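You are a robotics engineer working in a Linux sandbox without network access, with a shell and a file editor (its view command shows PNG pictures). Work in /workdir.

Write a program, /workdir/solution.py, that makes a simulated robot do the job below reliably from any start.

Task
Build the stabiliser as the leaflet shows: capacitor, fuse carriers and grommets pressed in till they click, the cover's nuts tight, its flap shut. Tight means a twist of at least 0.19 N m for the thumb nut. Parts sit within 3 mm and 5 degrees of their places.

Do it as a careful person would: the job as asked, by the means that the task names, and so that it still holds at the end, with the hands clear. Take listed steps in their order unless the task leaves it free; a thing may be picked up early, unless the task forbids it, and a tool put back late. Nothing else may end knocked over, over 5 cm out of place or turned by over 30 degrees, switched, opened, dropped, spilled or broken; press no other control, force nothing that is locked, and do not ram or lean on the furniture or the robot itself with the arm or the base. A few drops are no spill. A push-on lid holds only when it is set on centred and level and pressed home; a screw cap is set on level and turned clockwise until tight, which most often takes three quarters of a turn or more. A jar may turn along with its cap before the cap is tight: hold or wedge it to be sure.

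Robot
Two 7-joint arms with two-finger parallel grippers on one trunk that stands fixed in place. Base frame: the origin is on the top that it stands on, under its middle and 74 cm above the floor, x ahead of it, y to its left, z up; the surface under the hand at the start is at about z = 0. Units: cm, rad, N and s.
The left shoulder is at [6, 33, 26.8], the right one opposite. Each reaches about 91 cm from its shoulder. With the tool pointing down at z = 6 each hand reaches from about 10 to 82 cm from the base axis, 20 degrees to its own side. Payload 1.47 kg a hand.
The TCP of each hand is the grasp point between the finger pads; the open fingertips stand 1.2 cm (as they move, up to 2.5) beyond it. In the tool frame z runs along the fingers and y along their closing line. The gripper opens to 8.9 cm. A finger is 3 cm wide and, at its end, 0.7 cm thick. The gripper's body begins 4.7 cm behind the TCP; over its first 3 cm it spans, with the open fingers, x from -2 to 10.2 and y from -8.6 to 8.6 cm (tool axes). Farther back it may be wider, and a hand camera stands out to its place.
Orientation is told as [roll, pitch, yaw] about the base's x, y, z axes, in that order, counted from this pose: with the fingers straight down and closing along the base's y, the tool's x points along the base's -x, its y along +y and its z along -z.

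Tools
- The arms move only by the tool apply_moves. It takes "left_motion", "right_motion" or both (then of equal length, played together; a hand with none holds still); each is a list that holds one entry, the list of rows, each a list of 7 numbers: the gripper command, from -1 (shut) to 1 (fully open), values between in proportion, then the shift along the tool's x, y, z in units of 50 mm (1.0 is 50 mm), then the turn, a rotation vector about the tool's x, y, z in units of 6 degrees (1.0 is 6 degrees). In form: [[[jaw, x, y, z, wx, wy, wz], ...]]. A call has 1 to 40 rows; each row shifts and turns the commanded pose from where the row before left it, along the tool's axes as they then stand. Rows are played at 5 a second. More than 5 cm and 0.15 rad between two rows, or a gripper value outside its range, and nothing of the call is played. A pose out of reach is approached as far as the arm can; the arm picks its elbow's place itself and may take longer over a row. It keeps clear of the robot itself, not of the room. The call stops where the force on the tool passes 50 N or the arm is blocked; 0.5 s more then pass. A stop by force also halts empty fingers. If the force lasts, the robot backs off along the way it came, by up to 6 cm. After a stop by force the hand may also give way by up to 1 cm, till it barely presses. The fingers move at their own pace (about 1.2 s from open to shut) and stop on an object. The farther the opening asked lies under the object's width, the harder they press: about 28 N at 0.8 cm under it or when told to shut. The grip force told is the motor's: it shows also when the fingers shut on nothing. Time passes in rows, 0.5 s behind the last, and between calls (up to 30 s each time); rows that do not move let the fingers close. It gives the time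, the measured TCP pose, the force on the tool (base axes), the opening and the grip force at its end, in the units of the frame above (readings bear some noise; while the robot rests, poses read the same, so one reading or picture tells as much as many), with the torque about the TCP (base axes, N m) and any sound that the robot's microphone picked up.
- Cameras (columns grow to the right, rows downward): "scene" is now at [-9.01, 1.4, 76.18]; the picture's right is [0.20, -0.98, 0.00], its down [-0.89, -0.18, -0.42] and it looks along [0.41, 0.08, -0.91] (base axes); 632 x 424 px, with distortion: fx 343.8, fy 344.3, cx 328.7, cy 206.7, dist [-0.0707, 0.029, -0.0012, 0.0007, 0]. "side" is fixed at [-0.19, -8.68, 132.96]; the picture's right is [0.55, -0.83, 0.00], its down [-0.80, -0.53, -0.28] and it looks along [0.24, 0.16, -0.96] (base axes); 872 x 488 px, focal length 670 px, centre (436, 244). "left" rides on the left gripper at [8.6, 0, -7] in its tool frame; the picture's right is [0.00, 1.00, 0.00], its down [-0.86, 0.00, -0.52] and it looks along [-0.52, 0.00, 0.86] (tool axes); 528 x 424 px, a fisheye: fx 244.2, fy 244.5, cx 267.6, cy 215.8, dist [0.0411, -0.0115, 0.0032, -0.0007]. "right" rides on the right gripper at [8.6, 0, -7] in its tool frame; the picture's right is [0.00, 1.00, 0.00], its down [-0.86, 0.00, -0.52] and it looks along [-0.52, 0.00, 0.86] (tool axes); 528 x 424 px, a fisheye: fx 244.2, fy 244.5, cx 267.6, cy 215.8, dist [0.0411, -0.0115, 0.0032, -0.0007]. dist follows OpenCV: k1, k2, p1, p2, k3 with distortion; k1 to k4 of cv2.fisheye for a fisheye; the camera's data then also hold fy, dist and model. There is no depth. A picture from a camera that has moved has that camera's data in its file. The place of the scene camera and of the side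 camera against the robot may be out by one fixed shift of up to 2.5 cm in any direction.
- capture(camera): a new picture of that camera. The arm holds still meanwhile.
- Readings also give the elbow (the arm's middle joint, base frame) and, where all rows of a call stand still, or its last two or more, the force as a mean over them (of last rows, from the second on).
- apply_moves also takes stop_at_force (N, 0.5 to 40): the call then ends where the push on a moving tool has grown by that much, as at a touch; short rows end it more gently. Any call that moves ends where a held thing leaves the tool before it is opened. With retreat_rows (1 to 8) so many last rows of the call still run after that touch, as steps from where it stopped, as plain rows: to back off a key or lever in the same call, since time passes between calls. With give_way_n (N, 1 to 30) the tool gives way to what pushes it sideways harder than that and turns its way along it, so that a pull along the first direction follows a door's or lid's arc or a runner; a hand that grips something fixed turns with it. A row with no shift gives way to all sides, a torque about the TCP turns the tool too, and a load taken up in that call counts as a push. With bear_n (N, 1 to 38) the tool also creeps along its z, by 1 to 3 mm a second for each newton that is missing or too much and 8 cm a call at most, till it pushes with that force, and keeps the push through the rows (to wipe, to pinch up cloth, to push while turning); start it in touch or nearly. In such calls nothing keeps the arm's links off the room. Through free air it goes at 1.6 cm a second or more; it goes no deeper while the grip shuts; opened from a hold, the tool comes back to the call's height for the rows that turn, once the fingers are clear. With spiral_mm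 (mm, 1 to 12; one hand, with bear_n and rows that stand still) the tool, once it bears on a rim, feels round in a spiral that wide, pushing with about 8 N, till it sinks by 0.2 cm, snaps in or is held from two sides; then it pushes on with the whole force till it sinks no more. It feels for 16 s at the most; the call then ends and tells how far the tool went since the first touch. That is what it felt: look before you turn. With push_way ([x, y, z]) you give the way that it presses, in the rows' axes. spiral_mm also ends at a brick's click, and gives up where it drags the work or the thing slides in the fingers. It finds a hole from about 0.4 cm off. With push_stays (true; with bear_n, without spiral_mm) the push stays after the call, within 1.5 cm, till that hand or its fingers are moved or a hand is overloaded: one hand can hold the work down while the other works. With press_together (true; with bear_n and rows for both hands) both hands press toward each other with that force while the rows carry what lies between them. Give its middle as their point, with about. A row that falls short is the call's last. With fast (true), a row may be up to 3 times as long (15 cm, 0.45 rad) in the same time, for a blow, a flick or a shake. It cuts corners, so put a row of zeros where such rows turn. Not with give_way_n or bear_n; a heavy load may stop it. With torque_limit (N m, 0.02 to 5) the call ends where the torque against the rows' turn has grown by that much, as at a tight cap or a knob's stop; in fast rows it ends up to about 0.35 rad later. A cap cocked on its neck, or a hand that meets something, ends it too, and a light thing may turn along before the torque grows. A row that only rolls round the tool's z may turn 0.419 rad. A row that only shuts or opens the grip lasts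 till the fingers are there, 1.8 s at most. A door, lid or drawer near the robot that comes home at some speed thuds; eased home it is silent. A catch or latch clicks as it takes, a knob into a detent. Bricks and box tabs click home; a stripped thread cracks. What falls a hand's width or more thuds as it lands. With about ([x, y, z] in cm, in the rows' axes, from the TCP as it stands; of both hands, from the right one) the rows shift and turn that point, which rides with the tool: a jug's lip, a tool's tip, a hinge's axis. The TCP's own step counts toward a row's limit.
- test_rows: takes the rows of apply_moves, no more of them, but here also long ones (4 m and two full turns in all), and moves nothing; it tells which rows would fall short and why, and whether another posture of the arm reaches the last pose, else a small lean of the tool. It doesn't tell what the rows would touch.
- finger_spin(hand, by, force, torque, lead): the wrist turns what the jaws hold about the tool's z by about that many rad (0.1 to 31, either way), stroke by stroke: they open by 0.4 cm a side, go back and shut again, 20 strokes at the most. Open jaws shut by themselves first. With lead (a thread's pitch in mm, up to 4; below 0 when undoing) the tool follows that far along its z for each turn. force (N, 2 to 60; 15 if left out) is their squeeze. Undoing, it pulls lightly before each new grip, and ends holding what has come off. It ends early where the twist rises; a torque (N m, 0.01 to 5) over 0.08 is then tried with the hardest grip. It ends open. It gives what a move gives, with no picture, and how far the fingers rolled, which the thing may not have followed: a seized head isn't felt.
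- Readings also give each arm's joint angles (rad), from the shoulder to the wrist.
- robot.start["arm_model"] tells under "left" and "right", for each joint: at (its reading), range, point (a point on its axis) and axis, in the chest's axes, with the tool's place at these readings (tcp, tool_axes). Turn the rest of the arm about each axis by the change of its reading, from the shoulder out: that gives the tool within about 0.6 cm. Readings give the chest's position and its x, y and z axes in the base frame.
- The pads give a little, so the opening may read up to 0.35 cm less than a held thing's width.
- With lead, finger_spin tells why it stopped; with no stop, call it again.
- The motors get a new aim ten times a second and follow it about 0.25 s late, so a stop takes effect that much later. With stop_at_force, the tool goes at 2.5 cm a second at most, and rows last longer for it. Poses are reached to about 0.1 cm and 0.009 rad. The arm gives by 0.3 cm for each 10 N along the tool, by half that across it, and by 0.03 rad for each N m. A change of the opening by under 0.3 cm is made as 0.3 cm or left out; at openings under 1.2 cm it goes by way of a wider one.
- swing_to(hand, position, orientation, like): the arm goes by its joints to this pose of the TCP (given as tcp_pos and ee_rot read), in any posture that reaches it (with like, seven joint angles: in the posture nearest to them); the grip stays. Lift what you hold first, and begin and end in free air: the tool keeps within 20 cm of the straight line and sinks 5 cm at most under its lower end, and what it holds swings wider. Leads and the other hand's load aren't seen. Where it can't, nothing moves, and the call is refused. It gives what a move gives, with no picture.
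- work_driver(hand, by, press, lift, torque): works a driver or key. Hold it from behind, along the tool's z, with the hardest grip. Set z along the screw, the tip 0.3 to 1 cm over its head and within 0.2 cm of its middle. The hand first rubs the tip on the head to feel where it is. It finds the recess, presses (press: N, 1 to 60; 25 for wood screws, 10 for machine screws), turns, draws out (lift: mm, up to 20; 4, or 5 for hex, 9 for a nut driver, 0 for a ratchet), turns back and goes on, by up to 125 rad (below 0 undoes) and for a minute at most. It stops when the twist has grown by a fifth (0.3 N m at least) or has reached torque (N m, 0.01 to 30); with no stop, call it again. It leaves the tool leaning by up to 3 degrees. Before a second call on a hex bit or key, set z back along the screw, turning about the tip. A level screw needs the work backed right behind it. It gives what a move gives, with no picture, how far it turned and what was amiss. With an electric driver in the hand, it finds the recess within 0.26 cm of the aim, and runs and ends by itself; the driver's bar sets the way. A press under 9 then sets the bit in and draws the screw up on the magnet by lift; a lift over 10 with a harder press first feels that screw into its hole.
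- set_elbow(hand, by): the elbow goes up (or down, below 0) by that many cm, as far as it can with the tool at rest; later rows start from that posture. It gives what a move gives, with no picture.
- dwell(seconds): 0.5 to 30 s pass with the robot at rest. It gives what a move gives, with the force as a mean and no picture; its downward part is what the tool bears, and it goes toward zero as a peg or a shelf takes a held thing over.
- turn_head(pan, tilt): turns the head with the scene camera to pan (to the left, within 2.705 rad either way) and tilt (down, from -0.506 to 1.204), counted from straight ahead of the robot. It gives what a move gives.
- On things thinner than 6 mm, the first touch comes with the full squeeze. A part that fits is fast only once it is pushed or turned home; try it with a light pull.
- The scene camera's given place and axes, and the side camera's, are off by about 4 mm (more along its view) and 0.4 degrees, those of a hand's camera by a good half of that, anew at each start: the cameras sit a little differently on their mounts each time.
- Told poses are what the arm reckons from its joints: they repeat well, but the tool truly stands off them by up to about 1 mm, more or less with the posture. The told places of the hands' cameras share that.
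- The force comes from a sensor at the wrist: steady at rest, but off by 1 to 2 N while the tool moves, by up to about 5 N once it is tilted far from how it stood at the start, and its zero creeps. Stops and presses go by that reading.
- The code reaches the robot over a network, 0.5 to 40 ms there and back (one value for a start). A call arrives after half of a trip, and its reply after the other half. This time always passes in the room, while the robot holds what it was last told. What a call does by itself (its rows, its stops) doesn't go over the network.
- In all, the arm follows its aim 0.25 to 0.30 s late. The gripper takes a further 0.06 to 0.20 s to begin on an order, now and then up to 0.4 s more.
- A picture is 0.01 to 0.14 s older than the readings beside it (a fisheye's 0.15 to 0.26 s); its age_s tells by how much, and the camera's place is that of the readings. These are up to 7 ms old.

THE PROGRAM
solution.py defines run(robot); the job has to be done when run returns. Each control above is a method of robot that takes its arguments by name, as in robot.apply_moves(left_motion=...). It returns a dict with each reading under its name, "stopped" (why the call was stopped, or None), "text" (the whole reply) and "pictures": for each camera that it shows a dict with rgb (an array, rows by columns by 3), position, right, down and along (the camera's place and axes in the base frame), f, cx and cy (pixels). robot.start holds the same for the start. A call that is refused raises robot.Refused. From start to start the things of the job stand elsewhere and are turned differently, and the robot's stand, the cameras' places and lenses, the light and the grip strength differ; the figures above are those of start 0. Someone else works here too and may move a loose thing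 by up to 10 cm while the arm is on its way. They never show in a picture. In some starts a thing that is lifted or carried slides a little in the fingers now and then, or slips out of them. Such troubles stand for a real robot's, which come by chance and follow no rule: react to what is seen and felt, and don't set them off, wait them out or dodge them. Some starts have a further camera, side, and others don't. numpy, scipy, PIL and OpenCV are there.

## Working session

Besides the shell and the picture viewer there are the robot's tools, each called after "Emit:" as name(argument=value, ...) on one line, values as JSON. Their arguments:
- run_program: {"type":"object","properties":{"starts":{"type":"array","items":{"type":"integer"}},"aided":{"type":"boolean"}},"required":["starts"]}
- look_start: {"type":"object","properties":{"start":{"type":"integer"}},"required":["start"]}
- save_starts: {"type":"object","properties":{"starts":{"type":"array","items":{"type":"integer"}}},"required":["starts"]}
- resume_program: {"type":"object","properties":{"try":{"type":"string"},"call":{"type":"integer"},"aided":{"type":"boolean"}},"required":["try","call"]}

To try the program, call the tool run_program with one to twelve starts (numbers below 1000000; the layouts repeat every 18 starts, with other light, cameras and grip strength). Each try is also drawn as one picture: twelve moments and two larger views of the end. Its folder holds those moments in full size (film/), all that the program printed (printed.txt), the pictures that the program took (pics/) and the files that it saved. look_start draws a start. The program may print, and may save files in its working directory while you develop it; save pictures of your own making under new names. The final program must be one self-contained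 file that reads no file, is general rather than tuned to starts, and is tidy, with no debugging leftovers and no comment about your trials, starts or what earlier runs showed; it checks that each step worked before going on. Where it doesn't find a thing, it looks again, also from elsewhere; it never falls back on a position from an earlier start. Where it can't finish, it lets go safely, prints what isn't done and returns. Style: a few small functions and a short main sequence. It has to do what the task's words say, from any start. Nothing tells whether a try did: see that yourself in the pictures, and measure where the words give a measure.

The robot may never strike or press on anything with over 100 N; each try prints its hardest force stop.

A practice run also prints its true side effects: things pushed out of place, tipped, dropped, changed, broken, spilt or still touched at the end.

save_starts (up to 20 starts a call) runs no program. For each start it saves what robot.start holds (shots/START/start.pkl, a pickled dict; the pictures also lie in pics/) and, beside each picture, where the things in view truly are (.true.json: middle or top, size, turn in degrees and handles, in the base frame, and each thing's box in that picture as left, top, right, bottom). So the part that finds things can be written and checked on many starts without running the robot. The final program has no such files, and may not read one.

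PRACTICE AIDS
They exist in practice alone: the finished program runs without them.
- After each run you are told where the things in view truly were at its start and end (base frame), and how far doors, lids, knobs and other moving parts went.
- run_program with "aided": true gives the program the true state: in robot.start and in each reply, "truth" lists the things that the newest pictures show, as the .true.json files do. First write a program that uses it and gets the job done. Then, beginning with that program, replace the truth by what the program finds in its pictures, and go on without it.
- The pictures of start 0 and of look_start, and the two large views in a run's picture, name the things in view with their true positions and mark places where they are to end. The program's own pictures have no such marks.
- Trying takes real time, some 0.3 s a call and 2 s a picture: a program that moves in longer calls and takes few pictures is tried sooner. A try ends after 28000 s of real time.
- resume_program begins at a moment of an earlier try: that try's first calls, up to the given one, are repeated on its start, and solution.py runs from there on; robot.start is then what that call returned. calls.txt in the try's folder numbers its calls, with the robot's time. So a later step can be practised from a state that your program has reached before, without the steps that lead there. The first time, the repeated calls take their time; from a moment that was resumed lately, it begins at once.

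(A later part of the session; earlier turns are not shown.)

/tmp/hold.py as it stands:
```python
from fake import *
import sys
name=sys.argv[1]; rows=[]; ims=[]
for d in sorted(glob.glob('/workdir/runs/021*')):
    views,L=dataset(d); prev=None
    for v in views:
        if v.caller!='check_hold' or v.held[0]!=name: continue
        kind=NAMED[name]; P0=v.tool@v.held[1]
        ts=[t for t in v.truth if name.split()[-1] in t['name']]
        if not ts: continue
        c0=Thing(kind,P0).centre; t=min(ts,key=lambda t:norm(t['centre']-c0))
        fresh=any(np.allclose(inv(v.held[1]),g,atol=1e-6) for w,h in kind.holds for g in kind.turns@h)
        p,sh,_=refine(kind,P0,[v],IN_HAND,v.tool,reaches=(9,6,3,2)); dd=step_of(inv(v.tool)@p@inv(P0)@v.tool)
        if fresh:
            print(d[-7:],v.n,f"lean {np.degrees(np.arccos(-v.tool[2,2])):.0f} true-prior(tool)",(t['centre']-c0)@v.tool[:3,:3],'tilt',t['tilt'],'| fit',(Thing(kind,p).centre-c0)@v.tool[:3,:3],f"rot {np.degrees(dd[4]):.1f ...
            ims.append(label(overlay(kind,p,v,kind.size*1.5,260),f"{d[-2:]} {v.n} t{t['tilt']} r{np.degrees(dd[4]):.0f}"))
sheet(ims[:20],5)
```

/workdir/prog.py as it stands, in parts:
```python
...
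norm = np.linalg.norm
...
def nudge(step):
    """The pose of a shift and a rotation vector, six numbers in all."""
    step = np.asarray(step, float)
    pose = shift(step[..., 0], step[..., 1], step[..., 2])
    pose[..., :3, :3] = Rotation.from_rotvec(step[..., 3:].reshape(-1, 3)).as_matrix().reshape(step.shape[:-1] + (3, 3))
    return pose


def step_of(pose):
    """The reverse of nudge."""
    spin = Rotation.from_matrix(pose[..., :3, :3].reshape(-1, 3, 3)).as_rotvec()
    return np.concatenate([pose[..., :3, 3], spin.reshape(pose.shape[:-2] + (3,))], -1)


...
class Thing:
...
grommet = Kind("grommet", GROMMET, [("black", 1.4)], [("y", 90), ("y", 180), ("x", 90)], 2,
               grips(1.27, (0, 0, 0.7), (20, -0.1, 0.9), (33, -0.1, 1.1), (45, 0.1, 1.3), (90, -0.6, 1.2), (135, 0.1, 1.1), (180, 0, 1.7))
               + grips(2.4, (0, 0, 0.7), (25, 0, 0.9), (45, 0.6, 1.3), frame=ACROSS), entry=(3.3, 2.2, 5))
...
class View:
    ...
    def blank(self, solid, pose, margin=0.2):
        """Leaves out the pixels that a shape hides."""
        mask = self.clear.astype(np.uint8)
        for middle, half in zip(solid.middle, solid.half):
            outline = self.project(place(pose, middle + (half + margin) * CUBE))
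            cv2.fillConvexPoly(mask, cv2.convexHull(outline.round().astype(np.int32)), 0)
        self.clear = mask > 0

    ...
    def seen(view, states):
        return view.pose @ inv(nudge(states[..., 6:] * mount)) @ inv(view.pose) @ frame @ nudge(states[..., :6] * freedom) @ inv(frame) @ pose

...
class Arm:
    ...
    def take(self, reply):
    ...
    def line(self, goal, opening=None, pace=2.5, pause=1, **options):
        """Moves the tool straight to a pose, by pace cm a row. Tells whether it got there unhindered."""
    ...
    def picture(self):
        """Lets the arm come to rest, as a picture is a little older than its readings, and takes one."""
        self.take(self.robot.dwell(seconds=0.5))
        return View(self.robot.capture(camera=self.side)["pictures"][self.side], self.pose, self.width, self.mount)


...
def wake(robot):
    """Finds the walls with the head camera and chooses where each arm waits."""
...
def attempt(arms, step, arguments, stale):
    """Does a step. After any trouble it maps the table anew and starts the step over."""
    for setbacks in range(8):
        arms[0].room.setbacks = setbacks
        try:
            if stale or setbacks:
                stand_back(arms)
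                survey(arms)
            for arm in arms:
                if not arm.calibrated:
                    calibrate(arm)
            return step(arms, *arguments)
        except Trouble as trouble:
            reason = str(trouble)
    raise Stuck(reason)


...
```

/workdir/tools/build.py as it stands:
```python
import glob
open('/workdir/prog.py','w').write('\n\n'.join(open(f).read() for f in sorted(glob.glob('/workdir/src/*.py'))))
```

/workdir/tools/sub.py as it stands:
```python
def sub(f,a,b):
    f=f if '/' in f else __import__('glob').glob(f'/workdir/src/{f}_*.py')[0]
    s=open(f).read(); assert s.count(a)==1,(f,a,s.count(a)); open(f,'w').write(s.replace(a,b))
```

View /workdir/v/m.png

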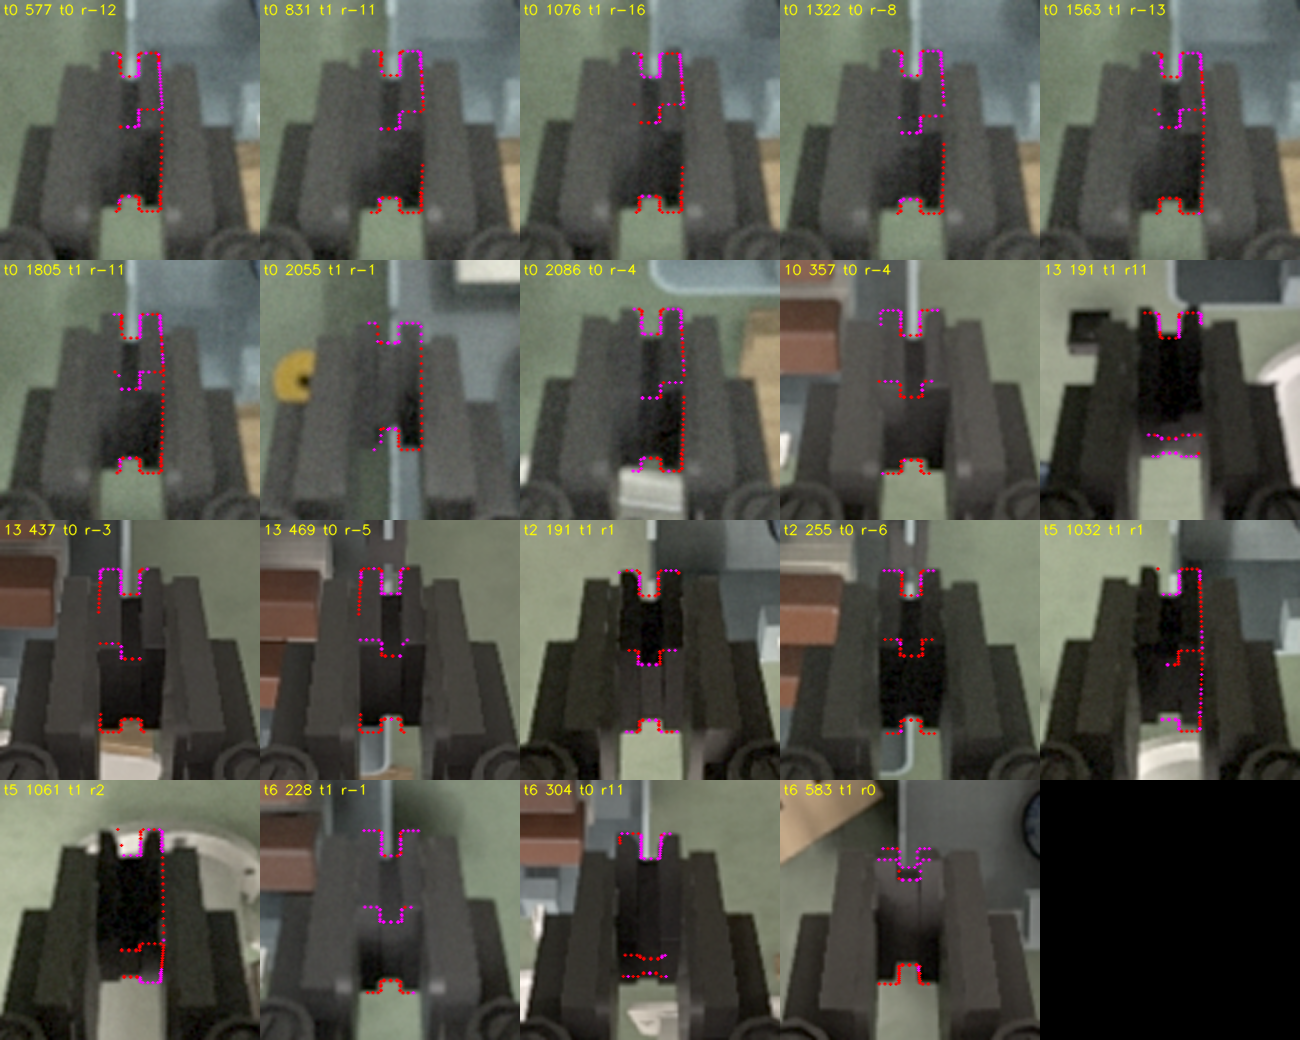

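```bash
cd /workdir && sed -i "s#'/workdir/runs/021\*'#'/workdir/runs/02[01]*'#" /tmp/hold.py && for k in capacitor "fuse carrier" "thumb nut" cover; do echo "== $k"; tools/py /tmp/hold.py "$k" | sed 's/true-prior(tool)//; s/_*start//' ; done | cut -c1-110
```

```text
== capacitor
0 100 lean 0  [-0.07  0.03  0.06] tilt 0 | fit [-0.06  0.11 -0.04] rot -2.1 share 0.59
1 44 lean 20  [-0.05  0.01  0.19] tilt 1 | fit [ 0.05 -0.02 -0.01] rot -1.2 share 0.50
2 55 lean 0  [ 0.24  0.01 -0.04] tilt 0 | fit [0.22 0.1  0.  ] rot -2.3 share 0.61
3 60 lean 0  [-0.01  0.01 -0.02] tilt 1 | fit [ 0.03  0.02 -0.12] rot 0.1 share 0.63
7 60 lean 0  [-0.14  0.02  0.2 ] tilt 0 | fit [ 0.09  0.01 -0.03] rot 0.3 share 0.62
9 55 lean 20  [ 0.08 -0.02 -0.09] tilt 0 | fit [-0.1   0.04 -0.03] rot 1.5 share 0.56
0 126 lean 0  [-0.04  0.05  0.04] tilt 0 | fit [-0.03  0.05 -0.06] rot -2.1 share 0.55
10 121 lean 0  [-0.01  0.02  0.14] tilt 0 | fit [ 0.17  0.03 -0.04] rot -0.4 share 0.68
13 76 lean 20  [-0.07 -0.04  0.05] tilt 0 | fit [-0.19  0.02  0.07] rot 0.1 share 0.73
2 73 lean 0  [-0.08 -0.02 -0.06] tilt 0 | fit [-0.17  0.03 -0.05] rot -2.0 share 0.60
5 124 lean 0  [-0.    0.04  0.01] tilt 0 | fit [-0.13  0.02 -0.02] rot -1.5 share 0.64
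5 359 lean 0  [ 0.12 -0.02 -0.05] tilt 0 | fit [-0.07  0.02 -0.02] rot -1.5 share 0.61
5 602 lean 0  [0.06 0.01 0.05] tilt 0 | fit [-0.06  0.01  0.  ] rot -1.8 share 0.63
5 844 lean 0  [ 0.02 -0.06 -0.06] tilt 1 | fit [ 0.06  0.03 -0.1 ] rot -2.0 share 0.52
6 122 lean 0  [-0.04 -0.06  0.04] tilt 0 | fit [-0.03 -0.   -0.08] rot -1.7 share 0.74
9 73 lean 20  [-0.02  0.03 -0.02] tilt 0 | fit [-0.13 -0.    0.02] rot 1.2 share 0.57
== fuse carrier
0 120 lean 20  [-0.03 -0.01 -0.1 ] tilt 90 | fit [-0.29  0.04  0.12] rot 2.6 share 0.79
0 142 lean 35  [-0.03  0.08  0.22] tilt 3 | fit [-0.06  0.07  0.14] rot -1.3 share 0.76
1 64 lean 0  [0.07 0.06 0.02] tilt 90 | fit [-0.17 -0.01  0.14] rot 5.2 share 0.80
1 85 lean 35  [-0.1  -0.01 -0.11] tilt 0 | fit [-0.26  0.02  0.02] rot -0.6 share 0.69
1 138 lean 35  [ 0.03  0.03 -0.08] tilt 0 | fit [-0.04  0.03  0.03] rot -0.3 share 0.78
2 75 lean 35  [-0.08 -0.01 -0.02] tilt 0 | fit [-0.07  0.06  0.06] rot -1.0 share 0.74
2 100 lean 35  [ 0.5  -0.04 -0.52] tilt 5 | fit [ 0.27  0.06 -0.12] rot 10.9 share 0.65
3 80 lean 20  [-0.1  -0.06  0.18] tilt 90 | fit [0.15 0.   0.07] rot 9.3 share 0.61
3 99 lean 35  [ 0.09 -0.1   0.  ] tilt 0 | fit [-0.08 -0.01  0.07] rot 1.5 share 0.82
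7 78 lean 45  [ 0.25 -0.01  0.21] tilt 3 | fit [0.23 0.04 0.1 ] rot 0.3 share 0.71
7 169 lean 0  [0.16 0.05 0.02] tilt 90 | fit [-0.18  0.01  0.26] rot 6.6 share 0.77
7 186 lean 45  [-0.09  0.01  0.13] tilt 3 | fit [-0.21  0.04  0.15] rot -1.5 share 0.73
7 281 lean 35  [0.13 0.01 0.21] tilt 0 | fit [0.05 0.04 0.18] rot 2.4 share 0.84
9 103 lean 0  [-0.02  0.   -0.07] tilt 90 | fit [-0.15  0.01  0.05] rot 0.1 share 0.70
9 121 lean 35  [ 0.18 -0.08  0.09] tilt 1 | fit [0.02 0.   0.09] rot 1.4 share 0.90
0 209 lean 0  [0.14 0.01 0.08] tilt 90 | fit [-0.18 -0.02  0.26] rot 6.2 share 0.62
0 230 lean 35  [-0.06  0.03 -0.17] tilt 0 | fit [-0.23  0.01 -0.05] rot -0.4 share 0.81
0 550 lean 0  [ 0.16  0.06 -0.05] tilt 2 | fit [ 0.02 -0.01  0.07] rot 1.1 share 0.58
10 160 lean 0  [-0.02  0.02  0.03] tilt 90 | fit [0.04 0.02 0.  ] rot 3.7 share 0.63
10 181 lean 35  [ 0.05  0.02 -0.  ] tilt 0 | fit [-0.01  0.06  0.01] rot 1.2 share 0.84
10 264 lean 45  [ 0.02 -0.04  0.22] tilt 2 | fit [ 0.13  0.05 -0.02] rot -0.4 share 0.77
13 106 lean 45  [ 0.02 -0.03 -0.01] tilt 0 | fit [0.01 0.01 0.  ] rot 0.8 share 0.71
13 144 lean 0  [-0.04  0.01 -0.12] tilt 90 | fit [-0.47  0.02  0.22] rot 3.7 share 0.67
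13 164 lean 35  [-0.01  0.04 -0.01] tilt 0 | fit [-0.09  0.02  0.03] rot 1.0 share 0.81
2 104 lean 35  [ 0.02 -0.03  0.01] tilt 0 | fit [0.06 0.   0.04] rot -0.5 share 0.81
2 138 lean 35  [ 0.01 -0.04 -0.13] tilt 3 | fit [-0.26 -0.01 -0.05] rot -1.2 share 0.88
5 870 lean 35  [0.07 0.01 0.16] tilt 1 | fit [-0.   -0.    0.13] rot 0.3 share 0.67
5 944 lean 0  [-0.09  0.05 -0.05] tilt 90 | fit [-0.37  0.09  0.03] rot -2.4 share 0.50
5 968 lean 35  [-0.    0.03  0.09] tilt 0 | fit [-0.12  0.02  0.06] rot 0.4 share 0.79
6 147 lean 20  [ 0.12 -0.01 -0.05] tilt 90 | fit [-0.14 -0.   -0.03] rot -3.2 share 0.58
6 171 lean 35  [-0.13  0.01  0.11] tilt 1 | fit [-0.   -0.02  0.02] rot -2.2 share 0.57
6 197 lean 35  [ 0.04  0.01 -0.11] tilt 0 | fit [-0.2  -0.03  0.01] rot -1.1 share 0.70
9 97 lean 20  [-7.33 -5.1   4.7 ] tilt 90 | fit [-0.17  0.    0.1 ] rot -1.2 share 0.76
9 118 lean 35  [16.99  5.44  1.79] tilt 180 | fit [-0.09 -0.    0.04] rot 1.3 share 0.90
== thumb nut
1 345 lean 5  [ 0.12 -0.01  0.01] tilt 25 | fit [ 0.   -0.01  0.  ] rot -0.2 share 0.69
1 361 lean 0  [0.1  0.03 0.02] tilt 0 | fit [-0.1  -0.06  0.01] rot 0.8 share 0.85
1 448 lean 0  [-0.01 -0.02 -0.08] tilt 0 | fit [-0.19 -0.   -0.01] rot 2.6 share 0.87
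1 568 lean 0  [-0.01 -0.02 -0.09] tilt 1 | fit [-0.21 -0.02 -0.01] rot 2.5 share 0.84
1 655 lean 0  [-0.15 -0.03 -0.06] tilt 0 | fit [-0.26 -0.03  0.02] rot 2.9 share 0.82
1 747 lean 20  [-0.01 -0.01 -0.08] tilt 79 | fit [-0.07 -0.01  0.01] rot 4.4 share 0.41
1 763 lean 0  [0.01 0.05 0.03] tilt 0 | fit [-0.13 -0.01  0.04] rot 2.3 share 0.85
1 849 lean 60  [ 0.01 -0.01 -0.07] tilt 25 | fit [-0.23  0.09  0.03] rot -0.6 share 0.90
1 901 lean 0  [-0.04 -0.03  0.1 ] tilt 1 | fit [-0.15 -0.04  0.02] rot 3.0 share 0.80
13 551 lean 0  [0.01 0.01 0.02] tilt 0 | fit [-0.04  0.02  0.05] rot 1.3 share 0.86
13 581 lean 0  [-0.12 -0.08 -0.07] tilt 0 | fit [-0.11  0.    0.03] rot 2.1 share 0.81
2 356 lean 0  [-0.15 -0.04 -0.02] tilt 1 | fit [-0.13  0.01  0.02] rot 1.9 share 0.80
2 383 lean 0  [-0.02  0.03  0.07] tilt 1 | fit [-0.03  0.06  0.06] rot 3.3 share 0.85
5 1145 lean 0  [ 0.11 -0.02 -0.02] tilt 0 | fit [-0.08  0.03  0.03] rot 1.3 share 0.69
5 1192 lean 14  [-0.    0.02 -0.  ] tilt 25 | fit [ 0.06  0.08 -0.14] rot 3.7 share 0.53
5 1212 lean 0  [ 0.08 -0.02  0.02] tilt 0 | fit [-0.12  0.02  0.07] rot 0.6 share 0.67
6 703 lean 0  [-0.1  -0.05  0.03] tilt 0 | fit [-0.15  0.03  0.07] rot 1.7 share 0.80
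6 770 lean 0  [-0.02 -0.04  0.09] tilt 0 | fit [-0.06  0.01  0.05] rot 0.7 share 0.79
== cover
1 303 lean 0  [-0.54  0.08  1.61] tilt 1 | fit [0.32 0.01 0.02] rot -1.1 share 0.25
0 2119 lean 0  [-0.71  0.    2.1 ] tilt 0 | fit [ 0.27 -0.01  0.05] rot 1.0 share 0.33
13 496 lean 0  [-0.62  0.05  1.48] tilt 0 | fit [0.32 0.03 0.02] rot -2.0 share 0.26
2 302 lean 0  [ 0.82 -0.05  1.44] tilt 1 | fit [ 0.39  0.03 -0.07] rot -0.5 share 0.30
5 1089 lean 20  [-0.18  0.03  1.72] tilt 0 | fit [-0.11  0.    0.02] rot -0.6 share 0.63
6 626 lean 20  [-1.18  0.09  1.41] tilt 1 | fit [-0.02  0.04  0.04] rot 0.1 share 0.87
```

```bash
cd /workdir
PYTHONPATH=tools python - <<'E'
from sub import sub
sub('h','''    arm.held, arm.held_width = Thing(kind, inv(grip)), arm.width
''','''    off = step_of(inv(arm.pose) @ pose @ grip) * [1, 0, 1, 0, 1, 0]
    arm.held, arm.held_width = Thing(kind, nudge(off) @ inv(grip)), arm.width
''')
E
python tools/build.py
cat > dev/exp1.py <<'E'
"""capture range of the built-in spiral and of a firm push"""
import numpy as np
def main(robot):
    import prog as P
    shift,inv=P.shift,P.inv
    def hold(arm):
        view=arm.picture(); view.blank(arm.held.kind.solid,arm.pose@arm.held.pose,.4); return view
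    P.check_hold=hold
    real=P.feel; seen={}
    def feel(arm,goal,count):
        kind=arm.held.kind; rim,drop,force=kind.entry; lv=goal[:3,:2]*[[1],[1],[0]]; lv=lv/np.linalg.norm(lv,axis=0)
        seen[kind]=seen.get(kind,0)+1
        d=lambda:np.r_[(arm.pose[:3,3]-goal[:3,3])@lv,arm.pose[2,3]-goal[2,3]]
        def trial(how,off):
            t=shift(*(lv@off))@goal
            arm.line(shift(z=rim+1-d()[2])@arm.pose,pace=.5); arm.line(shift(z=rim+.5)@t,pace=.5,pause=2); arm.line(shift(z=rim+.4)@t,pace=.5,pause=2)
            a=d(); txt=''; t0=arm.reply['time_s']
            if how=='push': arm.line(shift(z=max(rim-1.1,.5))@t,pace=.2,pause=3,stop_at_force=18); b=a
            else:
                arm.line(shift(z=rim-drop-.3)@t,pace=.1,stop_at_force=3); b=d()
                for _ in range(2):
                    if d()[2]<rim-drop: break
                    arm.take(robot.apply_moves(**{arm.side+'_motion':[[[-1]+[0]*6]*5]},bear_n=9,spiral_mm=4,push_way=(-arm.pose[2,:3]).tolist()))
                    txt+=' / '+str(arm.reply['stopped'])[-90:]+str([l[-30:] for l in arm.reply['text'].split('\n') if 'first touch' in l])
            e=d(); F=arm.force; dt=arm.reply['time_s']-t0
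            arm.line(shift(z=rim+1-e[2])@arm.pose,pace=.5); arm.picture()
            tr=[(t['centre'],t['yaw'],t['tilt']) for t in robot.last if t['name']=='stabiliser case' or kind.name.split()[-1] in t['name'] and t['centre'][2]>4.6]
            print(f"  EXP {kind.name[-7:]} {how} {off} from {a[:2]} touch {b[2]:.2f} end {e} {'IN' if e[2]<rim-drop else 'miss'} {dt:.0f}s F{F} {tr} {txt}")
        if seen[kind]==1:
            offs=[(0,0),(.15,0),(-.15,0),(0,.15),(0,-.15),(.25,.15),(-.25,-.15)]
            for off in offs: trial('spiral',np.array(off)) if kind is not P.cover else None
            if kind in(P.capacitor,P.grommet):
                for off in offs: trial('push',np.array(off))
            if kind is P.cover:
                for off in [(0,0),(.2,0),(-.2,0),(0,.2),(0,-.2),(.4,0),(-.4,0)]:
                    t=shift(*(lv@off))@goal; arm.line(shift(z=2.4-d()[2])@arm.pose,pace=.5); arm.line(shift(z=2.3)@t,pace=.5,pause=2); arm.line(shift(z=-.3)@t,pace=.1,stop_at_force=5); print('  EXP cover',off,d())
                arm.line(shift(z=2.4-d()[2])@arm.pose,pace=.5)
        if kind in(P.capacitor,P.grommet,P.carrier):
            for off in[(0,0),(.1,0),(-.1,0),(0,0)]:
                t=shift(*(lv@off))@goal; arm.line(shift(z=rim+.4)@t,pace=.5,pause=2); arm.line(shift(z=rim-drop-.3)@t,pace=.1,stop_at_force=3)
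                for _ in range(2):
                    if d()[2]<rim-drop: return True
                    arm.take(robot.apply_moves(**{arm.side+'_motion':[[[-1]+[0]*6]*5]},bear_n=9,spiral_mm=4,push_way=(-arm.pose[2,:3]).tolist()))
                if d()[2]<rim-drop: return True
        return real(arm,goal,9)
    P.feel=feel
    arms=P.wake(robot)
    for n,(name,step,*args) in enumerate(P.STEPS):
        if name in('thumb nut 2','flap','fuse carrier 2'): continue
        P.attempt(arms,step,args,name in('case','thumb nut 1'))
E
sed -i 's/for setbacks in range(8)/for setbacks in range(2)/' prog.py
cat > solution.py <<'E'
import sys; sys.path[:0]=['/workdir','/workdir/dev']
import debug,exp1
def run(robot): debug.run(robot,exp1.main)
E
```

```text
(no output)
```

Emit:
run_program(starts=[2,13,4,15], aided=true)

```text
start 2: the program ran to its end; ended at 1249 s after 689 calls; force stops 0; side effects: stab nut is still touched; picture: runs/022_start2/film.png
truly, at the start (base frame, cm): stabiliser case middle [23.5, -5.2, 4.1], turned 144.0 degrees; painted cover middle [45.6, -45.4, 2.1], turned -158.0 degrees; capacitor middle [28.6, 10.7, 2.3], turned -139.0 degrees; fuse carrier middle [41.0, 21.1, 2.4], turned -78.0 degrees; fuse carrier middle [22.2, 23.8, 1.0], turned 136.0 degrees; cable grommet middle [39.6, 32.4, 1.2], turned 33.0 degrees; cable grommet middle [41.4, -6.3, 1.2], turned 157.0 degrees; thumb nut middle [40.4, -16.0, 0.7], turned 9.0 degrees; thumb nut middle [50.1, -19.3, 0.7], turned 38.0 degrees; leaflet middle [61.2, 13.5, 13.3], turned -94.0 degrees; stripper plate middle [35.6, 40.0, 0.5], turned -90.0 degrees; punch holder middle [45.1, 45.0, 2.8], turned -90.0 degrees; die plate middle [26.6, 40.0, 0.7], turned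 -90.0 degrees; fuse flap middle [48.7, -39.8, 4.4], turned to 114.1 degrees (shut 0.0, open 110.0)
truly, at the end (base frame, cm): stabiliser case middle [25.9, -6.8, 4.9], turned 146.0 degrees; painted cover middle [25.8, -6.4, 8.8], turned 56.0 degrees; capacitor middle [19.5, -4.2, 3.6], turned -48.0 degrees; fuse carrier middle [41.0, 21.1, 2.4], turned -78.0 degrees; fuse carrier middle [27.7, -7.9, 5.0], turned 146.0 degrees; cable grommet middle [27.5, -1.9, 4.8], turned 144.0 degrees; cable grommet middle [23.7, 0.7, 4.6], turned 145.0 degrees; thumb nut middle [33.9, -11.8, 9.5], turned 12.0 degrees; thumb nut middle [31.8, -11.8, 16.6], turned -1.0 degrees; fuse flap middle [26.3, -12.7, 11.6], turned to 115.0 degrees (shut 0.0, open 110.0); leaflet middle [61.2, 13.5, 13.3], turned -94.0 degrees
truly, parts that move: fuse flap turns from 0 (shut) to 110 (open) degrees: 114.1 at the start, 114.1 to 115 on the way, 115 at the end

start 13: the program ran to its end; ended at 993 s after 486 calls; force stops 0; side effects: none; picture: runs/022_start13/film.png
truly, at the start (base frame, cm): stabiliser case middle [19.2, 6.7, 4.1], turned 103.0 degrees; painted cover middle [26.4, -24.0, 3.2], turned 1.0 degrees; capacitor middle [28.4, 29.9, 2.3], turned 170.0 degrees; fuse carrier middle [34.9, -11.2, 1.0], turned -160.0 degrees; fuse carrier middle [38.3, -3.2, 1.0], turned 19.0 degrees; cable grommet middle [23.8, 29.2, 1.2], turned 14.0 degrees; cable grommet middle [30.3, 37.7, 1.2], turned 75.0 degrees; thumb nut middle [36.9, 7.8, 0.7], turned -29.0 degrees; thumb nut middle [43.1, -42.6, 0.7], turned 124.0 degrees; punch holder middle [40.1, 50.0, 2.8], turned -90.0 degrees; stripper plate middle [30.6, 45.0, 0.5], turned -90.0 degrees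; leaflet middle [58.7, 4.4, 13.3], turned -93.0 degrees; die plate middle [21.6, 45.0, 0.7], turned -90.0 degrees; fuse flap middle [21.6, -27.9, 5.8], turned to 110.7 degrees (shut 0.0, open 110.0); leaflet middle [57.5, 65.0, 13.3], turned -90.0 degrees
truly, at the end (base frame, cm): stabiliser case middle [20.2, 6.4, 4.1], turned 95.0 degrees; painted cover middle [26.4, -24.0, 3.2], turned 1.0 degrees; capacitor middle [18.2, 13.0, 3.1], turned -95.0 degrees; fuse carrier middle [34.9, -11.2, 1.0], turned -160.0 degrees; fuse carrier middle [20.4, 4.3, 4.1], turned 95.0 degrees; cable grommet middle [23.8, 29.2, 1.2], turned 14.0 degrees; cable grommet middle [23.0, 7.5, 2.0], turned -78.0 degrees; thumb nut middle [36.9, 7.8, 0.7], turned -29.0 degrees; thumb nut middle [43.1, -42.6, 0.7], turned 124.0 degrees; leaflet middle [58.7, 4.4, 13.3], turned -93.0 degrees; fuse flap middle [21.6, -27.9, 5.8], turned to 110.7 degrees (shut 0.0, open 110.0); die plate middle [21.6, 45.0, 0.7], turned -90.0 degrees; stripper plate middle [30.6, 45.0, 0.5], turned -90.0 degrees
truly, parts that move: fuse flap turns from 0 (shut) to 110 (open) degrees: 110.7 at the start, 110.7 to 110.7 on the way, 110.7 at the end

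start 4: the program ran to its end; ended at 951 s after 500 calls; force stops 0; side effects: none; picture: runs/022_start4/film.png
truly, at the start (base frame, cm): stabiliser case middle [32.3, 5.6, 4.1], turned 4.0 degrees; painted cover middle [45.4, -29.9, 2.1], turned 52.0 degrees; capacitor middle [27.9, 33.4, 2.3], turned -177.0 degrees; fuse carrier middle [42.4, -4.1, 1.0], turned -77.0 degrees; fuse carrier middle [34.3, 31.8, 1.0], turned 0.0 degrees; cable grommet middle [44.7, 34.9, 1.2], turned -104.0 degrees; cable grommet middle [20.8, 27.7, 1.2], turned 51.0 degrees; thumb nut middle [37.4, -13.9, 0.7], turned 108.0 degrees; thumb nut middle [43.8, -15.3, 0.7], turned 62.0 degrees; punch holder middle [45.1, 55.0, 2.8], turned -90.0 degrees; stripper plate middle [35.6, 50.0, 0.5], turned -90.0 degrees; leaflet middle [64.4, 19.0, 13.3], turned -91.0 degrees; die plate middle [26.6, 50.0, 0.7], turned -90.0 degrees; leaflet middle [62.4, 70.0, 13.3], turned -90.0 degrees
truly, at the end (base frame, cm): stabiliser case middle [31.6, 3.6, 4.1], turned 2.0 degrees; painted cover middle [45.4, -29.9, 2.1], turned 52.0 degrees; capacitor middle [38.4, 5.3, 3.1], turned -99.0 degrees; fuse carrier middle [42.4, -4.1, 1.0], turned -77.0 degrees; fuse carrier middle [29.5, 3.5, 4.1], turned 2.0 degrees; cable grommet middle [44.7, 34.9, 1.2], turned -104.0 degrees; cable grommet middle [33.4, 1.3, 2.0], turned 1.0 degrees; thumb nut middle [37.4, -13.9, 0.7], turned 108.0 degrees; thumb nut middle [43.8, -15.3, 0.7], turned 62.0 degrees; leaflet middle [64.4, 19.0, 13.3], turned -91.0 degrees; fuse flap middle [45.5, -36.3, 4.4], turned to 114.1 degrees (shut 0.0, open 110.0)
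truly, parts that move: fuse flap turns from 0 (shut) to 110 (open) degrees: 114.1 at the start, 114.1 to 114.1 on the way, 114.1 at the end

start 15: the program ran to its end; ended at 947 s after 526 calls; force stops 0; side effects: none; picture: runs/022_start15/film.png
truly, at the start (base frame, cm): stabiliser case middle [24.1, 0.0, 4.1], turned -89.0 degrees; painted cover middle [37.3, -28.5, 2.5], turned -108.0 degrees; capacitor middle [35.4, 9.2, 2.3], turned 113.0 degrees; fuse carrier middle [38.5, 30.8, 1.0], turned -109.0 degrees; fuse carrier middle [36.4, 18.9, 1.0], turned -136.0 degrees; cable grommet middle [17.9, 16.3, 1.2], turned 76.0 degrees; cable grommet middle [10.5, -3.0, 1.2], turned 143.0 degrees; thumb nut middle [43.3, 1.7, 0.7], turned 75.0 degrees; thumb nut middle [46.6, -15.9, 0.7], turned 74.0 degrees; fuse flap middle [35.1, -22.4, 4.9], turned to 115.0 degrees (shut 0.0, open 110.0); leaflet middle [61.4, -8.0, 13.3], turned -90.0 degrees; stripper plate middle [35.6, 40.0, 0.5], turned -90.0 degrees; die plate middle [26.6, 40.0, 0.7], turned -90.0 degrees; punch holder middle [45.1, 45.0, 2.8], turned -90.0 degrees
truly, at the end (base frame, cm): stabiliser case middle [22.4, 0.1, 4.1], turned -98.0 degrees; painted cover middle [37.3, -28.5, 2.5], turned -108.0 degrees; capacitor middle [22.8, -6.8, 3.1], turned -175.0 degrees; fuse carrier middle [38.5, 30.8, 1.0], turned -109.0 degrees; fuse carrier middle [22.7, 2.2, 4.1], turned -98.0 degrees; cable grommet middle [17.9, 16.3, 1.2], turned 76.0 degrees; cable grommet middle [19.5, -1.7, 2.0], turned 90.0 degrees; thumb nut middle [43.3, 1.7, 0.7], turned 75.0 degrees; thumb nut middle [46.6, -15.9, 0.7], turned 74.0 degrees; fuse flap middle [35.1, -22.4, 4.9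], turned to 115.0 degrees (shut 0.0, open 110.0); die plate middle [26.6, 40.0, 0.7], turned -90.0 degrees; leaflet middle [61.4, -8.0, 13.3], turned -90.0 degrees
truly, parts that move: fuse flap turns from 0 (shut) to 110 (open) degrees: 115 at the start, 115 to 115 on the way, 115 at the end
```

```bash
cd /workdir; for s in 2 13 4 15; do echo "## $s"; grep "EXP" runs/022_start$s/log.txt | sed -E 's/  EXP //; s/ F\[[^]]*\]//; s/\[\(\[([0-9.-]+), ([0-9.-]+), 4.1\], ([0-9.-]+), 0\)/case \1 \2 \3/; s/\(\[[^]]*\], [0-9.-]+, ([0-9]+)\)/t\1/g; s/ +/ /g' | cut -c1-125 | head -22; done; grep EXP runs/022_start2/log.txt | head -3 | cut -c150-
```

```text
## 2
pacitor spiral [0 0] from [-0.03 -0.01] touch 1.34 end [ 0.14 -0.1 0.13] IN 5s case 23.5 -5.2 144.0, t0] / ank and bears agai
pacitor spiral [0.15 0. ] from [0.19 0.01] touch 1.32 end [ 0.13 -0.1 0.14] IN 5s case 23.5 -5.2 144.0, t0] / ank and bears a
pacitor spiral [-0.15 0. ] from [-0.14 -0.03] touch 1.46 end [ 0.1 -0.02 0.13] IN 5s case 23.5 -5.2 144.0, t0] / ank and bear
pacitor spiral [0. 0.15] from [0.03 0.18] touch 1.47 end [ 0.05 -0.03 0.13] IN 5s case 23.5 -5.2 144.0, t0] / ank and bears a
pacitor spiral [ 0. -0.15] from [-0.04 -0.15] touch 1.38 end [ 0.07 -0.03 0.11] IN 5s case 23.5 -5.2 144.0, t1] / ank and bea
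pacitor spiral [0.25 0.15] from [0.3 0.14] touch 1.56 end [ 0.13 -0.05 0.13] IN 5s case 23.5 -5.2 144.0, t0] / ank and bears 
pacitor spiral [-0.25 -0.15] from [-0.24 -0.16] touch 1.59 end [ 0.06 -0.04 0.06] IN 13s case 23.5 -5.2 144.0, t0] / ank and 
pacitor push [0 0] from [-0.08 -0. ] touch 1.82 end [ 0.06 -0.02 1.2 ] miss 2s case 23.5 -5.2 144.0, t1] 
pacitor push [0.15 0. ] from [ 0.16 -0.05] touch 1.87 end [0.12 0.01 0.45] IN 3s case 23.5 -5.2 144.0, t1] 
pacitor push [-0.15 0. ] from [-0.17 -0.02] touch 1.92 end [0.04 0.01 1.19] miss 2s case 23.5 -5.2 144.0, t0] 
pacitor push [0. 0.15] from [-0.08 0.13] touch 1.88 end [0.02 0.18 1.39] miss 2s case 23.5 -5.2 144.0, t0] 
pacitor push [ 0. -0.15] from [ 0. -0.05] touch 1.87 end [ 0.02 -0.08 0.55] IN 3s case 23.5 -5.2 144.0, t0] 
pacitor push [0.25 0.15] from [0.2 0.19] touch 1.88 end [0.21 0.14 1.45] miss 2s case 23.5 -5.2 144.0, t0] 
pacitor push [-0.25 -0.15] from [-0.28 -0.18] touch 1.83 end [-0.02 -0.06 1.26] miss 2s case 23.5 -5.2 144.0, t0] 
carrier spiral [0 0] from [0.03 0.02] touch 0.88 end [ 0.02 -0.09 0.46] IN 7s case 23.4 -5.2 145.0, t1] / ank and bears again
carrier spiral [0.15 0. ] from [ 0.16 -0.04] touch 0.92 end [ 0.04 -0.07 0.45] IN 7s case 23.4 -5.2 145.0, t1] / ank and bear
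carrier spiral [-0.15 0. ] from [-0.1 0. ] touch 1.10 end [ 0.01 -0.07 0.5 ] IN 7s case 23.4 -5.2 145.0, t0] / ank and bears 
carrier spiral [0. 0.15] from [-0.07 0.11] touch 0.97 end [0.05 0.08 0.41] IN 9s case 23.4 -5.2 144.0, t1] / ank and bears ag
carrier spiral [ 0. -0.15] from [ 0. -0.11] touch 0.97 end [0.1 0.06 0.48] IN 9s case 23.4 -5.3 144.0, t1] / ank and bears ag
carrier spiral [0.25 0.15] from [0.3 0.19] touch 1.09 end [ 0.12 -0.02 0.49] IN 8s case 23.4 -5.3 144.0, t1] / ank and bears 
carrier spiral [-0.25 -0.15] from [-0.3 -0.13] touch 1.08 end [0.11 0.04 0.47] IN 7s case 23.4 -5.3 144.0, t1] / ank and bear
grommet spiral [0 0] from [-0.01 0.02] touch 2.69 end [-0.16 0.14 0.15] IN 11s case 23.3 -5.4 144.0, t1] / ank and bears agai
## 13
pacitor spiral [0 0] from [-0.06 -0.03] touch 1.42 end [ 0.16 -0.04 0.17] IN 11s case 19.2 6.7 103.0, t4] / ank and bears aga
pacitor spiral [0.15 0. ] from [0.13 0.04] touch 1.29 end [-0.26 -0.2 0.07] IN 20s case 19.0 6.6 104.0, t1] / None['t touch: 
pacitor spiral [-0.15 0. ] from [-0.19 0.05] touch 1.36 end [-0.21 -0.14 0.12] IN 5s case 18.9 6.5 104.0, t2] / ank and bears
pacitor spiral [0. 0.15] from [0.03 0.14] touch 1.73 end [-0.1 -0.12 0.19] IN 19s case 19.0 6.5 104.0, t4] / None['st touch: 
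pacitor spiral [ 0. -0.15] from [-0.02 -0.17] touch 1.23 end [-0.66 -0.17 -0.02] IN 20s case 18.8 6.2 105.0, t2] / None['t to
pacitor spiral [0.25 0.15] from [0.24 0.06] touch 1.89 end [-0.12 0.21 -0.04] IN 13s case 19.2 6.3 103.0, t0] / ank and bears
pacitor spiral [-0.25 -0.15] from [-0.17 -0.15] touch 1.37 end [-0.15 0.19 -0.03] IN 9s case 19.2 6.3 103.0, t1] / ank and be
pacitor push [0 0] from [-0.02 -0. ] touch 1.91 end [0.02 0.11 1.24] miss 2s case 19.2 6.3 103.0, t2] 
pacitor push [0.15 0. ] from [ 0.15 -0. ] touch 1.84 end [0.17 0.02 1.37] miss 2s case 19.2 6.3 103.0, t3] 
pacitor push [-0.15 0. ] from [-0.19 -0.03] touch 1.83 end [-0.05 0.12 1.14] miss 2s case 19.2 6.4 103.0, t3] 
pacitor push [0. 0.15] from [-0.04 0.08] touch 1.86 end [0.02 0.18 1.2 ] miss 3s case 19.2 6.4 103.0, t3] 
pacitor push [ 0. -0.15] from [ 0.01 -0.22] touch 1.85 end [ 0.04 -0.19 1.42] miss 2s case 19.2 6.4 103.0, t3] 
pacitor push [0.25 0.15] from [0.32 0.14] touch 1.94 end [0.24 0.17 1.35] miss 2s case 19.2 6.4 103.0, t3] 
pacitor push [-0.25 -0.15] from [-0.26 -0.17] touch 1.86 end [-0.09 -0.13 1.38] miss 2s case 19.2 6.4 103.0, t4] 
carrier spiral [0 0] from [-0. -0.02] touch 0.96 end [-0.3 0.04 0.51] IN 11s case 19.2 6.4 102.0, t5] / ank and bears again, 
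carrier spiral [0.15 0. ] from [ 0.21 -0.01] touch 1.17 end [-0.18 0.03 0.52] IN 8s case 19.2 6.4 102.0, t3] / ank and bears 
carrier spiral [-0.15 0. ] from [-0.09 0.01] touch 1.13 end [-0.19 0.06 0.55] IN 8s case 19.2 6.4 102.0, t3] / ank and bears 
carrier spiral [0. 0.15] from [0. 0.15] touch 1.17 end [-0.2 -0.05 0.53] IN 8s case 19.2 6.4 102.0, t4] / ank and bears again
carrier spiral [ 0. -0.15] from [ 0. -0.14] touch 1.16 end [-0.21 -0.02 0.53] IN 8s case 19.2 6.4 102.0, t3] / ank and bears 
carrier spiral [0.25 0.15] from [0.32 0.18] touch 1.14 end [ 0.44 -0.07 1.05] miss 36s case 19.2 6.3 102.0, t3] / None['rst t
carrier spiral [-0.25 -0.15] from [-0.32 -0.13] touch 1.08 end [ 0.1 -0.03 0.56] IN 12s case 19.2 6.3 102.0, t2] / ank and be
grommet spiral [0 0] from [ 0.01 -0. ] touch 2.70 end [0.16 0.13 0.14] IN 11s case 19.2 6.3 101.0, t0] / ank and bears again,
## 4
pacitor spiral [0 0] from [-0.01 -0.02] touch 0.45 end [0.01 0.01 0.45] IN 4s case 32.3 5.6 4.0, t0] 
pacitor spiral [0.15 0. ] from [0.11 0.03] touch 1.36 end [0.03 0.04 0.16] IN 5s case 32.3 5.6 3.0, t0] / ank and bears again
pacitor spiral [-0.15 0. ] from [-0.19 -0.03] touch 1.29 end [-0.05 0.4 0.08] IN 20s case 32.2 5.4 2.0, t0] / None['st touch:
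pacitor spiral [0. 0.15] from [0.02 0.17] touch 1.49 end [-0.1 0.41 0.07] IN 5s case 32.2 5.4 2.0, t0] / ank and bears again,
pacitor spiral [ 0. -0.15] from [-0.07 -0.17] touch 1.56 end [-0.14 0.37 0.09] IN 10s case 32.2 5.4 2.0, t0] / ank and bears 
pacitor spiral [0.25 0.15] from [0.21 0.07] touch 1.56 end [-0.02 0.47 0.06] IN 11s case 32.2 5.4 2.0, t1] / ank and bears ag
pacitor spiral [-0.25 -0.15] from [-0.26 -0.17] touch 1.54 end [-0.07 1.53 1.5 ] miss 21s case 32.0 5.5 3.0, t0] / None['t to
pacitor push [0 0] from [-0.05 0.04] touch 1.79 end [ 0.17 -0.18 1.49] miss 2s case 32.0 5.5 3.0, t0] 
pacitor push [0.15 0. ] from [0.14 0.02] touch 1.88 end [ 0.17 -0.04 1.51] miss 2s case 32.0 5.5 3.0, t1] 
pacitor push [-0.15 0. ] from [-0.18 -0.02] touch 1.85 end [-0.18 0.04 1.34] miss 2s case 32.0 5.5 3.0, t1] 
pacitor push [0. 0.15] from [-0.06 0.16] touch 1.82 end [-0.11 0.13 1.36] miss 2s case 32.0 5.5 3.0, t1] 
pacitor push [ 0. -0.15] from [ 0.03 -0.19] touch 1.93 end [-0.01 -0.15 1.52] miss 2s case 32.0 5.5 3.0, t1] 
pacitor push [0.25 0.15] from [0.26 0.15] touch 1.87 end [0.31 0.07 1.51] miss 2s case 32.0 5.5 3.0, t1] 
pacitor push [-0.25 -0.15] from [-0.24 -0.13] touch 1.91 end [-0.17 -0.2 1.49] miss 2s case 32.0 5.5 3.0, t1] 
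carrier spiral [0 0] from [0.01 0.09] touch 0.94 end [ 0.16 -0.06 0.42] IN 11s case 32.0 5.5 3.0, t2] / ank and bears again, 
carrier spiral [0.15 0. ] from [ 0.2 -0.06] touch 1.04 end [0.14 0.09 0.33] IN 19s case 31.8 5.6 4.0, t2] / None['st touch: [
carrier spiral [-0.15 0. ] from [-0.16 -0.04] touch 0.98 end [0.11 0.15 0.36] IN 7s case 31.8 5.6 4.0, t2] / ank and bears ag
carrier spiral [0. 0.15] from [-0.02 0.15] touch 0.91 end [-0.01 0.03 0.31] IN 8s case 31.8 5.6 4.0, t4] / ank and bears agai
carrier spiral [ 0. -0.15] from [ 0.01 -0.17] touch 0.94 end [0.08 0.16 0.33] IN 8s case 31.8 5.6 4.0, t3] / ank and bears ag
carrier spiral [0.25 0.15] from [0.25 0.18] touch 0.96 end [0.08 0.08 0.31] IN 6s case 31.8 5.6 4.0, t3] / ank and bears agai
carrier spiral [-0.25 -0.15] from [-0.29 -0.17] touch 0.96 end [-0.12 0.15 0.36] IN 12s case 31.8 5.6 4.0, t7] / ank and bear
grommet spiral [0 0] from [-0.03 0. ] touch 0.94 end [-0.02 0.01 0.94] IN 7s case 31.8 5.6 3.0, t0] 
## 15
pacitor spiral [0 0] from [-0.06 -0.06] touch 0.48 end [-0.01 0.02 0.48] IN 4s case 24.1 0.0 -89.0, t0] 
pacitor spiral [0.15 0. ] from [0.14 0.05] touch 1.42 end [0.06 0.02 0.12] IN 5s case 24.1 0.0 -89.0, t1] / ank and bears aga
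pacitor spiral [-0.15 0. ] from [-0.16 0.03] touch 1.08 end [-0.06 0.25 0.13] IN 10s case 24.0 0.1 -90.0, t1] / ank and bears
pacitor spiral [0. 0.15] from [0. 0.18] touch 1.32 end [-0.07 0.15 0.12] IN 5s case 24.0 0.1 -90.0, t0] / ank and bears again
pacitor spiral [ 0. -0.15] from [-0.07 -0.2 ] touch 1.59 end [0.11 0.08 0.14] IN 7s case 24.0 0.1 -90.0, t2] / ank and bears 
pacitor spiral [0.25 0.15] from [0.25 0.14] touch 1.40 end [0.03 0.2 0.12] IN 5s case 24.0 0.1 -90.0, t1] / ank and bears aga
pacitor spiral [-0.25 -0.15] from [-0.19 -0.2 ] touch 1.58 end [-0.04 0.09 0.09] IN 7s case 24.0 0.1 -90.0, t1] / ank and bea
pacitor push [0 0] from [ 0.03 -0.04] touch 1.83 end [0.02 0.09 0.47] IN 2s case 24.0 0.1 -90.0, t1] 
pacitor push [0.15 0. ] from [ 0.12 -0. ] touch 1.90 end [0.14 0.04 1.39] miss 2s case 24.0 0.1 -90.0, t2] 
pacitor push [-0.15 0. ] from [-0.22 0.03] touch 1.92 end [0.04 0.12 0.44] IN 3s case 24.0 0.1 -90.0, t0] 
pacitor push [0. 0.15] from [-0.01 0.14] touch 1.89 end [-0.02 0.19 0.45] IN 3s case 24.0 0.1 -90.0, t0] 
pacitor push [ 0. -0.15] from [ 0.01 -0.08] touch 1.87 end [-0.01 -0.06 1.46] miss 2s case 24.0 0.1 -90.0, t2] 
pacitor push [0.25 0.15] from [0.25 0.12] touch 1.93 end [0.22 0.15 1.38] miss 2s case 24.0 0.1 -90.0, t2] 
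pacitor push [-0.25 -0.15] from [-0.15 -0.16] touch 1.97 end [-0.02 -0.18 1.51] miss 2s case 24.0 0.1 -90.0, t5] 
carrier spiral [0 0] from [ 0.05 -0.05] touch 0.83 end [0.26 0.03 0.31] IN 14s case 24.0 0.1 -90.0, t1] / ank and bears again
carrier spiral [0.15 0. ] from [0.19 0.07] touch 0.92 end [ 0.3 -0.01 0.34] IN 5s case 24.0 0.1 -90.0, t1] / ank and bears ag
carrier spiral [-0.15 0. ] from [-0.15 0.01] touch 0.99 end [ 0.21 -0.06 0.4 ] IN 8s case 24.0 0.1 -90.0, t0] / ank and bears
carrier spiral [0. 0.15] from [-0.03 0.21] touch 1.03 end [ 0.23 -0.11 0.33] IN 8s case 24.0 0.1 -90.0, t1] / ank and bears a
carrier spiral [ 0. -0.15] from [-0.04 -0.13] touch 1.00 end [ 0.27 -0.08 0.33] IN 6s case 24.0 0.1 -90.0, t1] / ank and bear
carrier spiral [0.25 0.15] from [0.25 0.18] touch 0.99 end [ 0.16 -0.04 0.39] IN 13s case 24.0 0.1 -90.0, t1] / ank and bears
carrier spiral [-0.25 -0.15] from [-0.23 -0.14] touch 1.00 end [0.16 0.06 0.37] IN 8s case 24.0 0.1 -90.0, t1] / ank and bear
grommet spiral [0 0] from [ 0.05 -0.01] touch 2.74 end [0.09 0.07 0.31] IN 6s case 24.0 0.1 -90.0, t1] / ank and bears again,
, 5.5], -55.0, 0)]  / ank and bears again, or is held from two sides; the commanded pose is now the measured one['rst touch: [-0.14, 0.0, -1.22]']
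3, 5.5], -55.0, 0)]  / ank and bears again, or is held from two sides; the commanded pose is now the measured one['st touch: [-0.05, -0.11, -1.2]']
.2, -2.3, 5.5], -56.0, 0)]  / ank and bears again, or is held from two sides; the commanded pose is now the measured one['t touch: [-0.11, -0.02, -1.27]']
```

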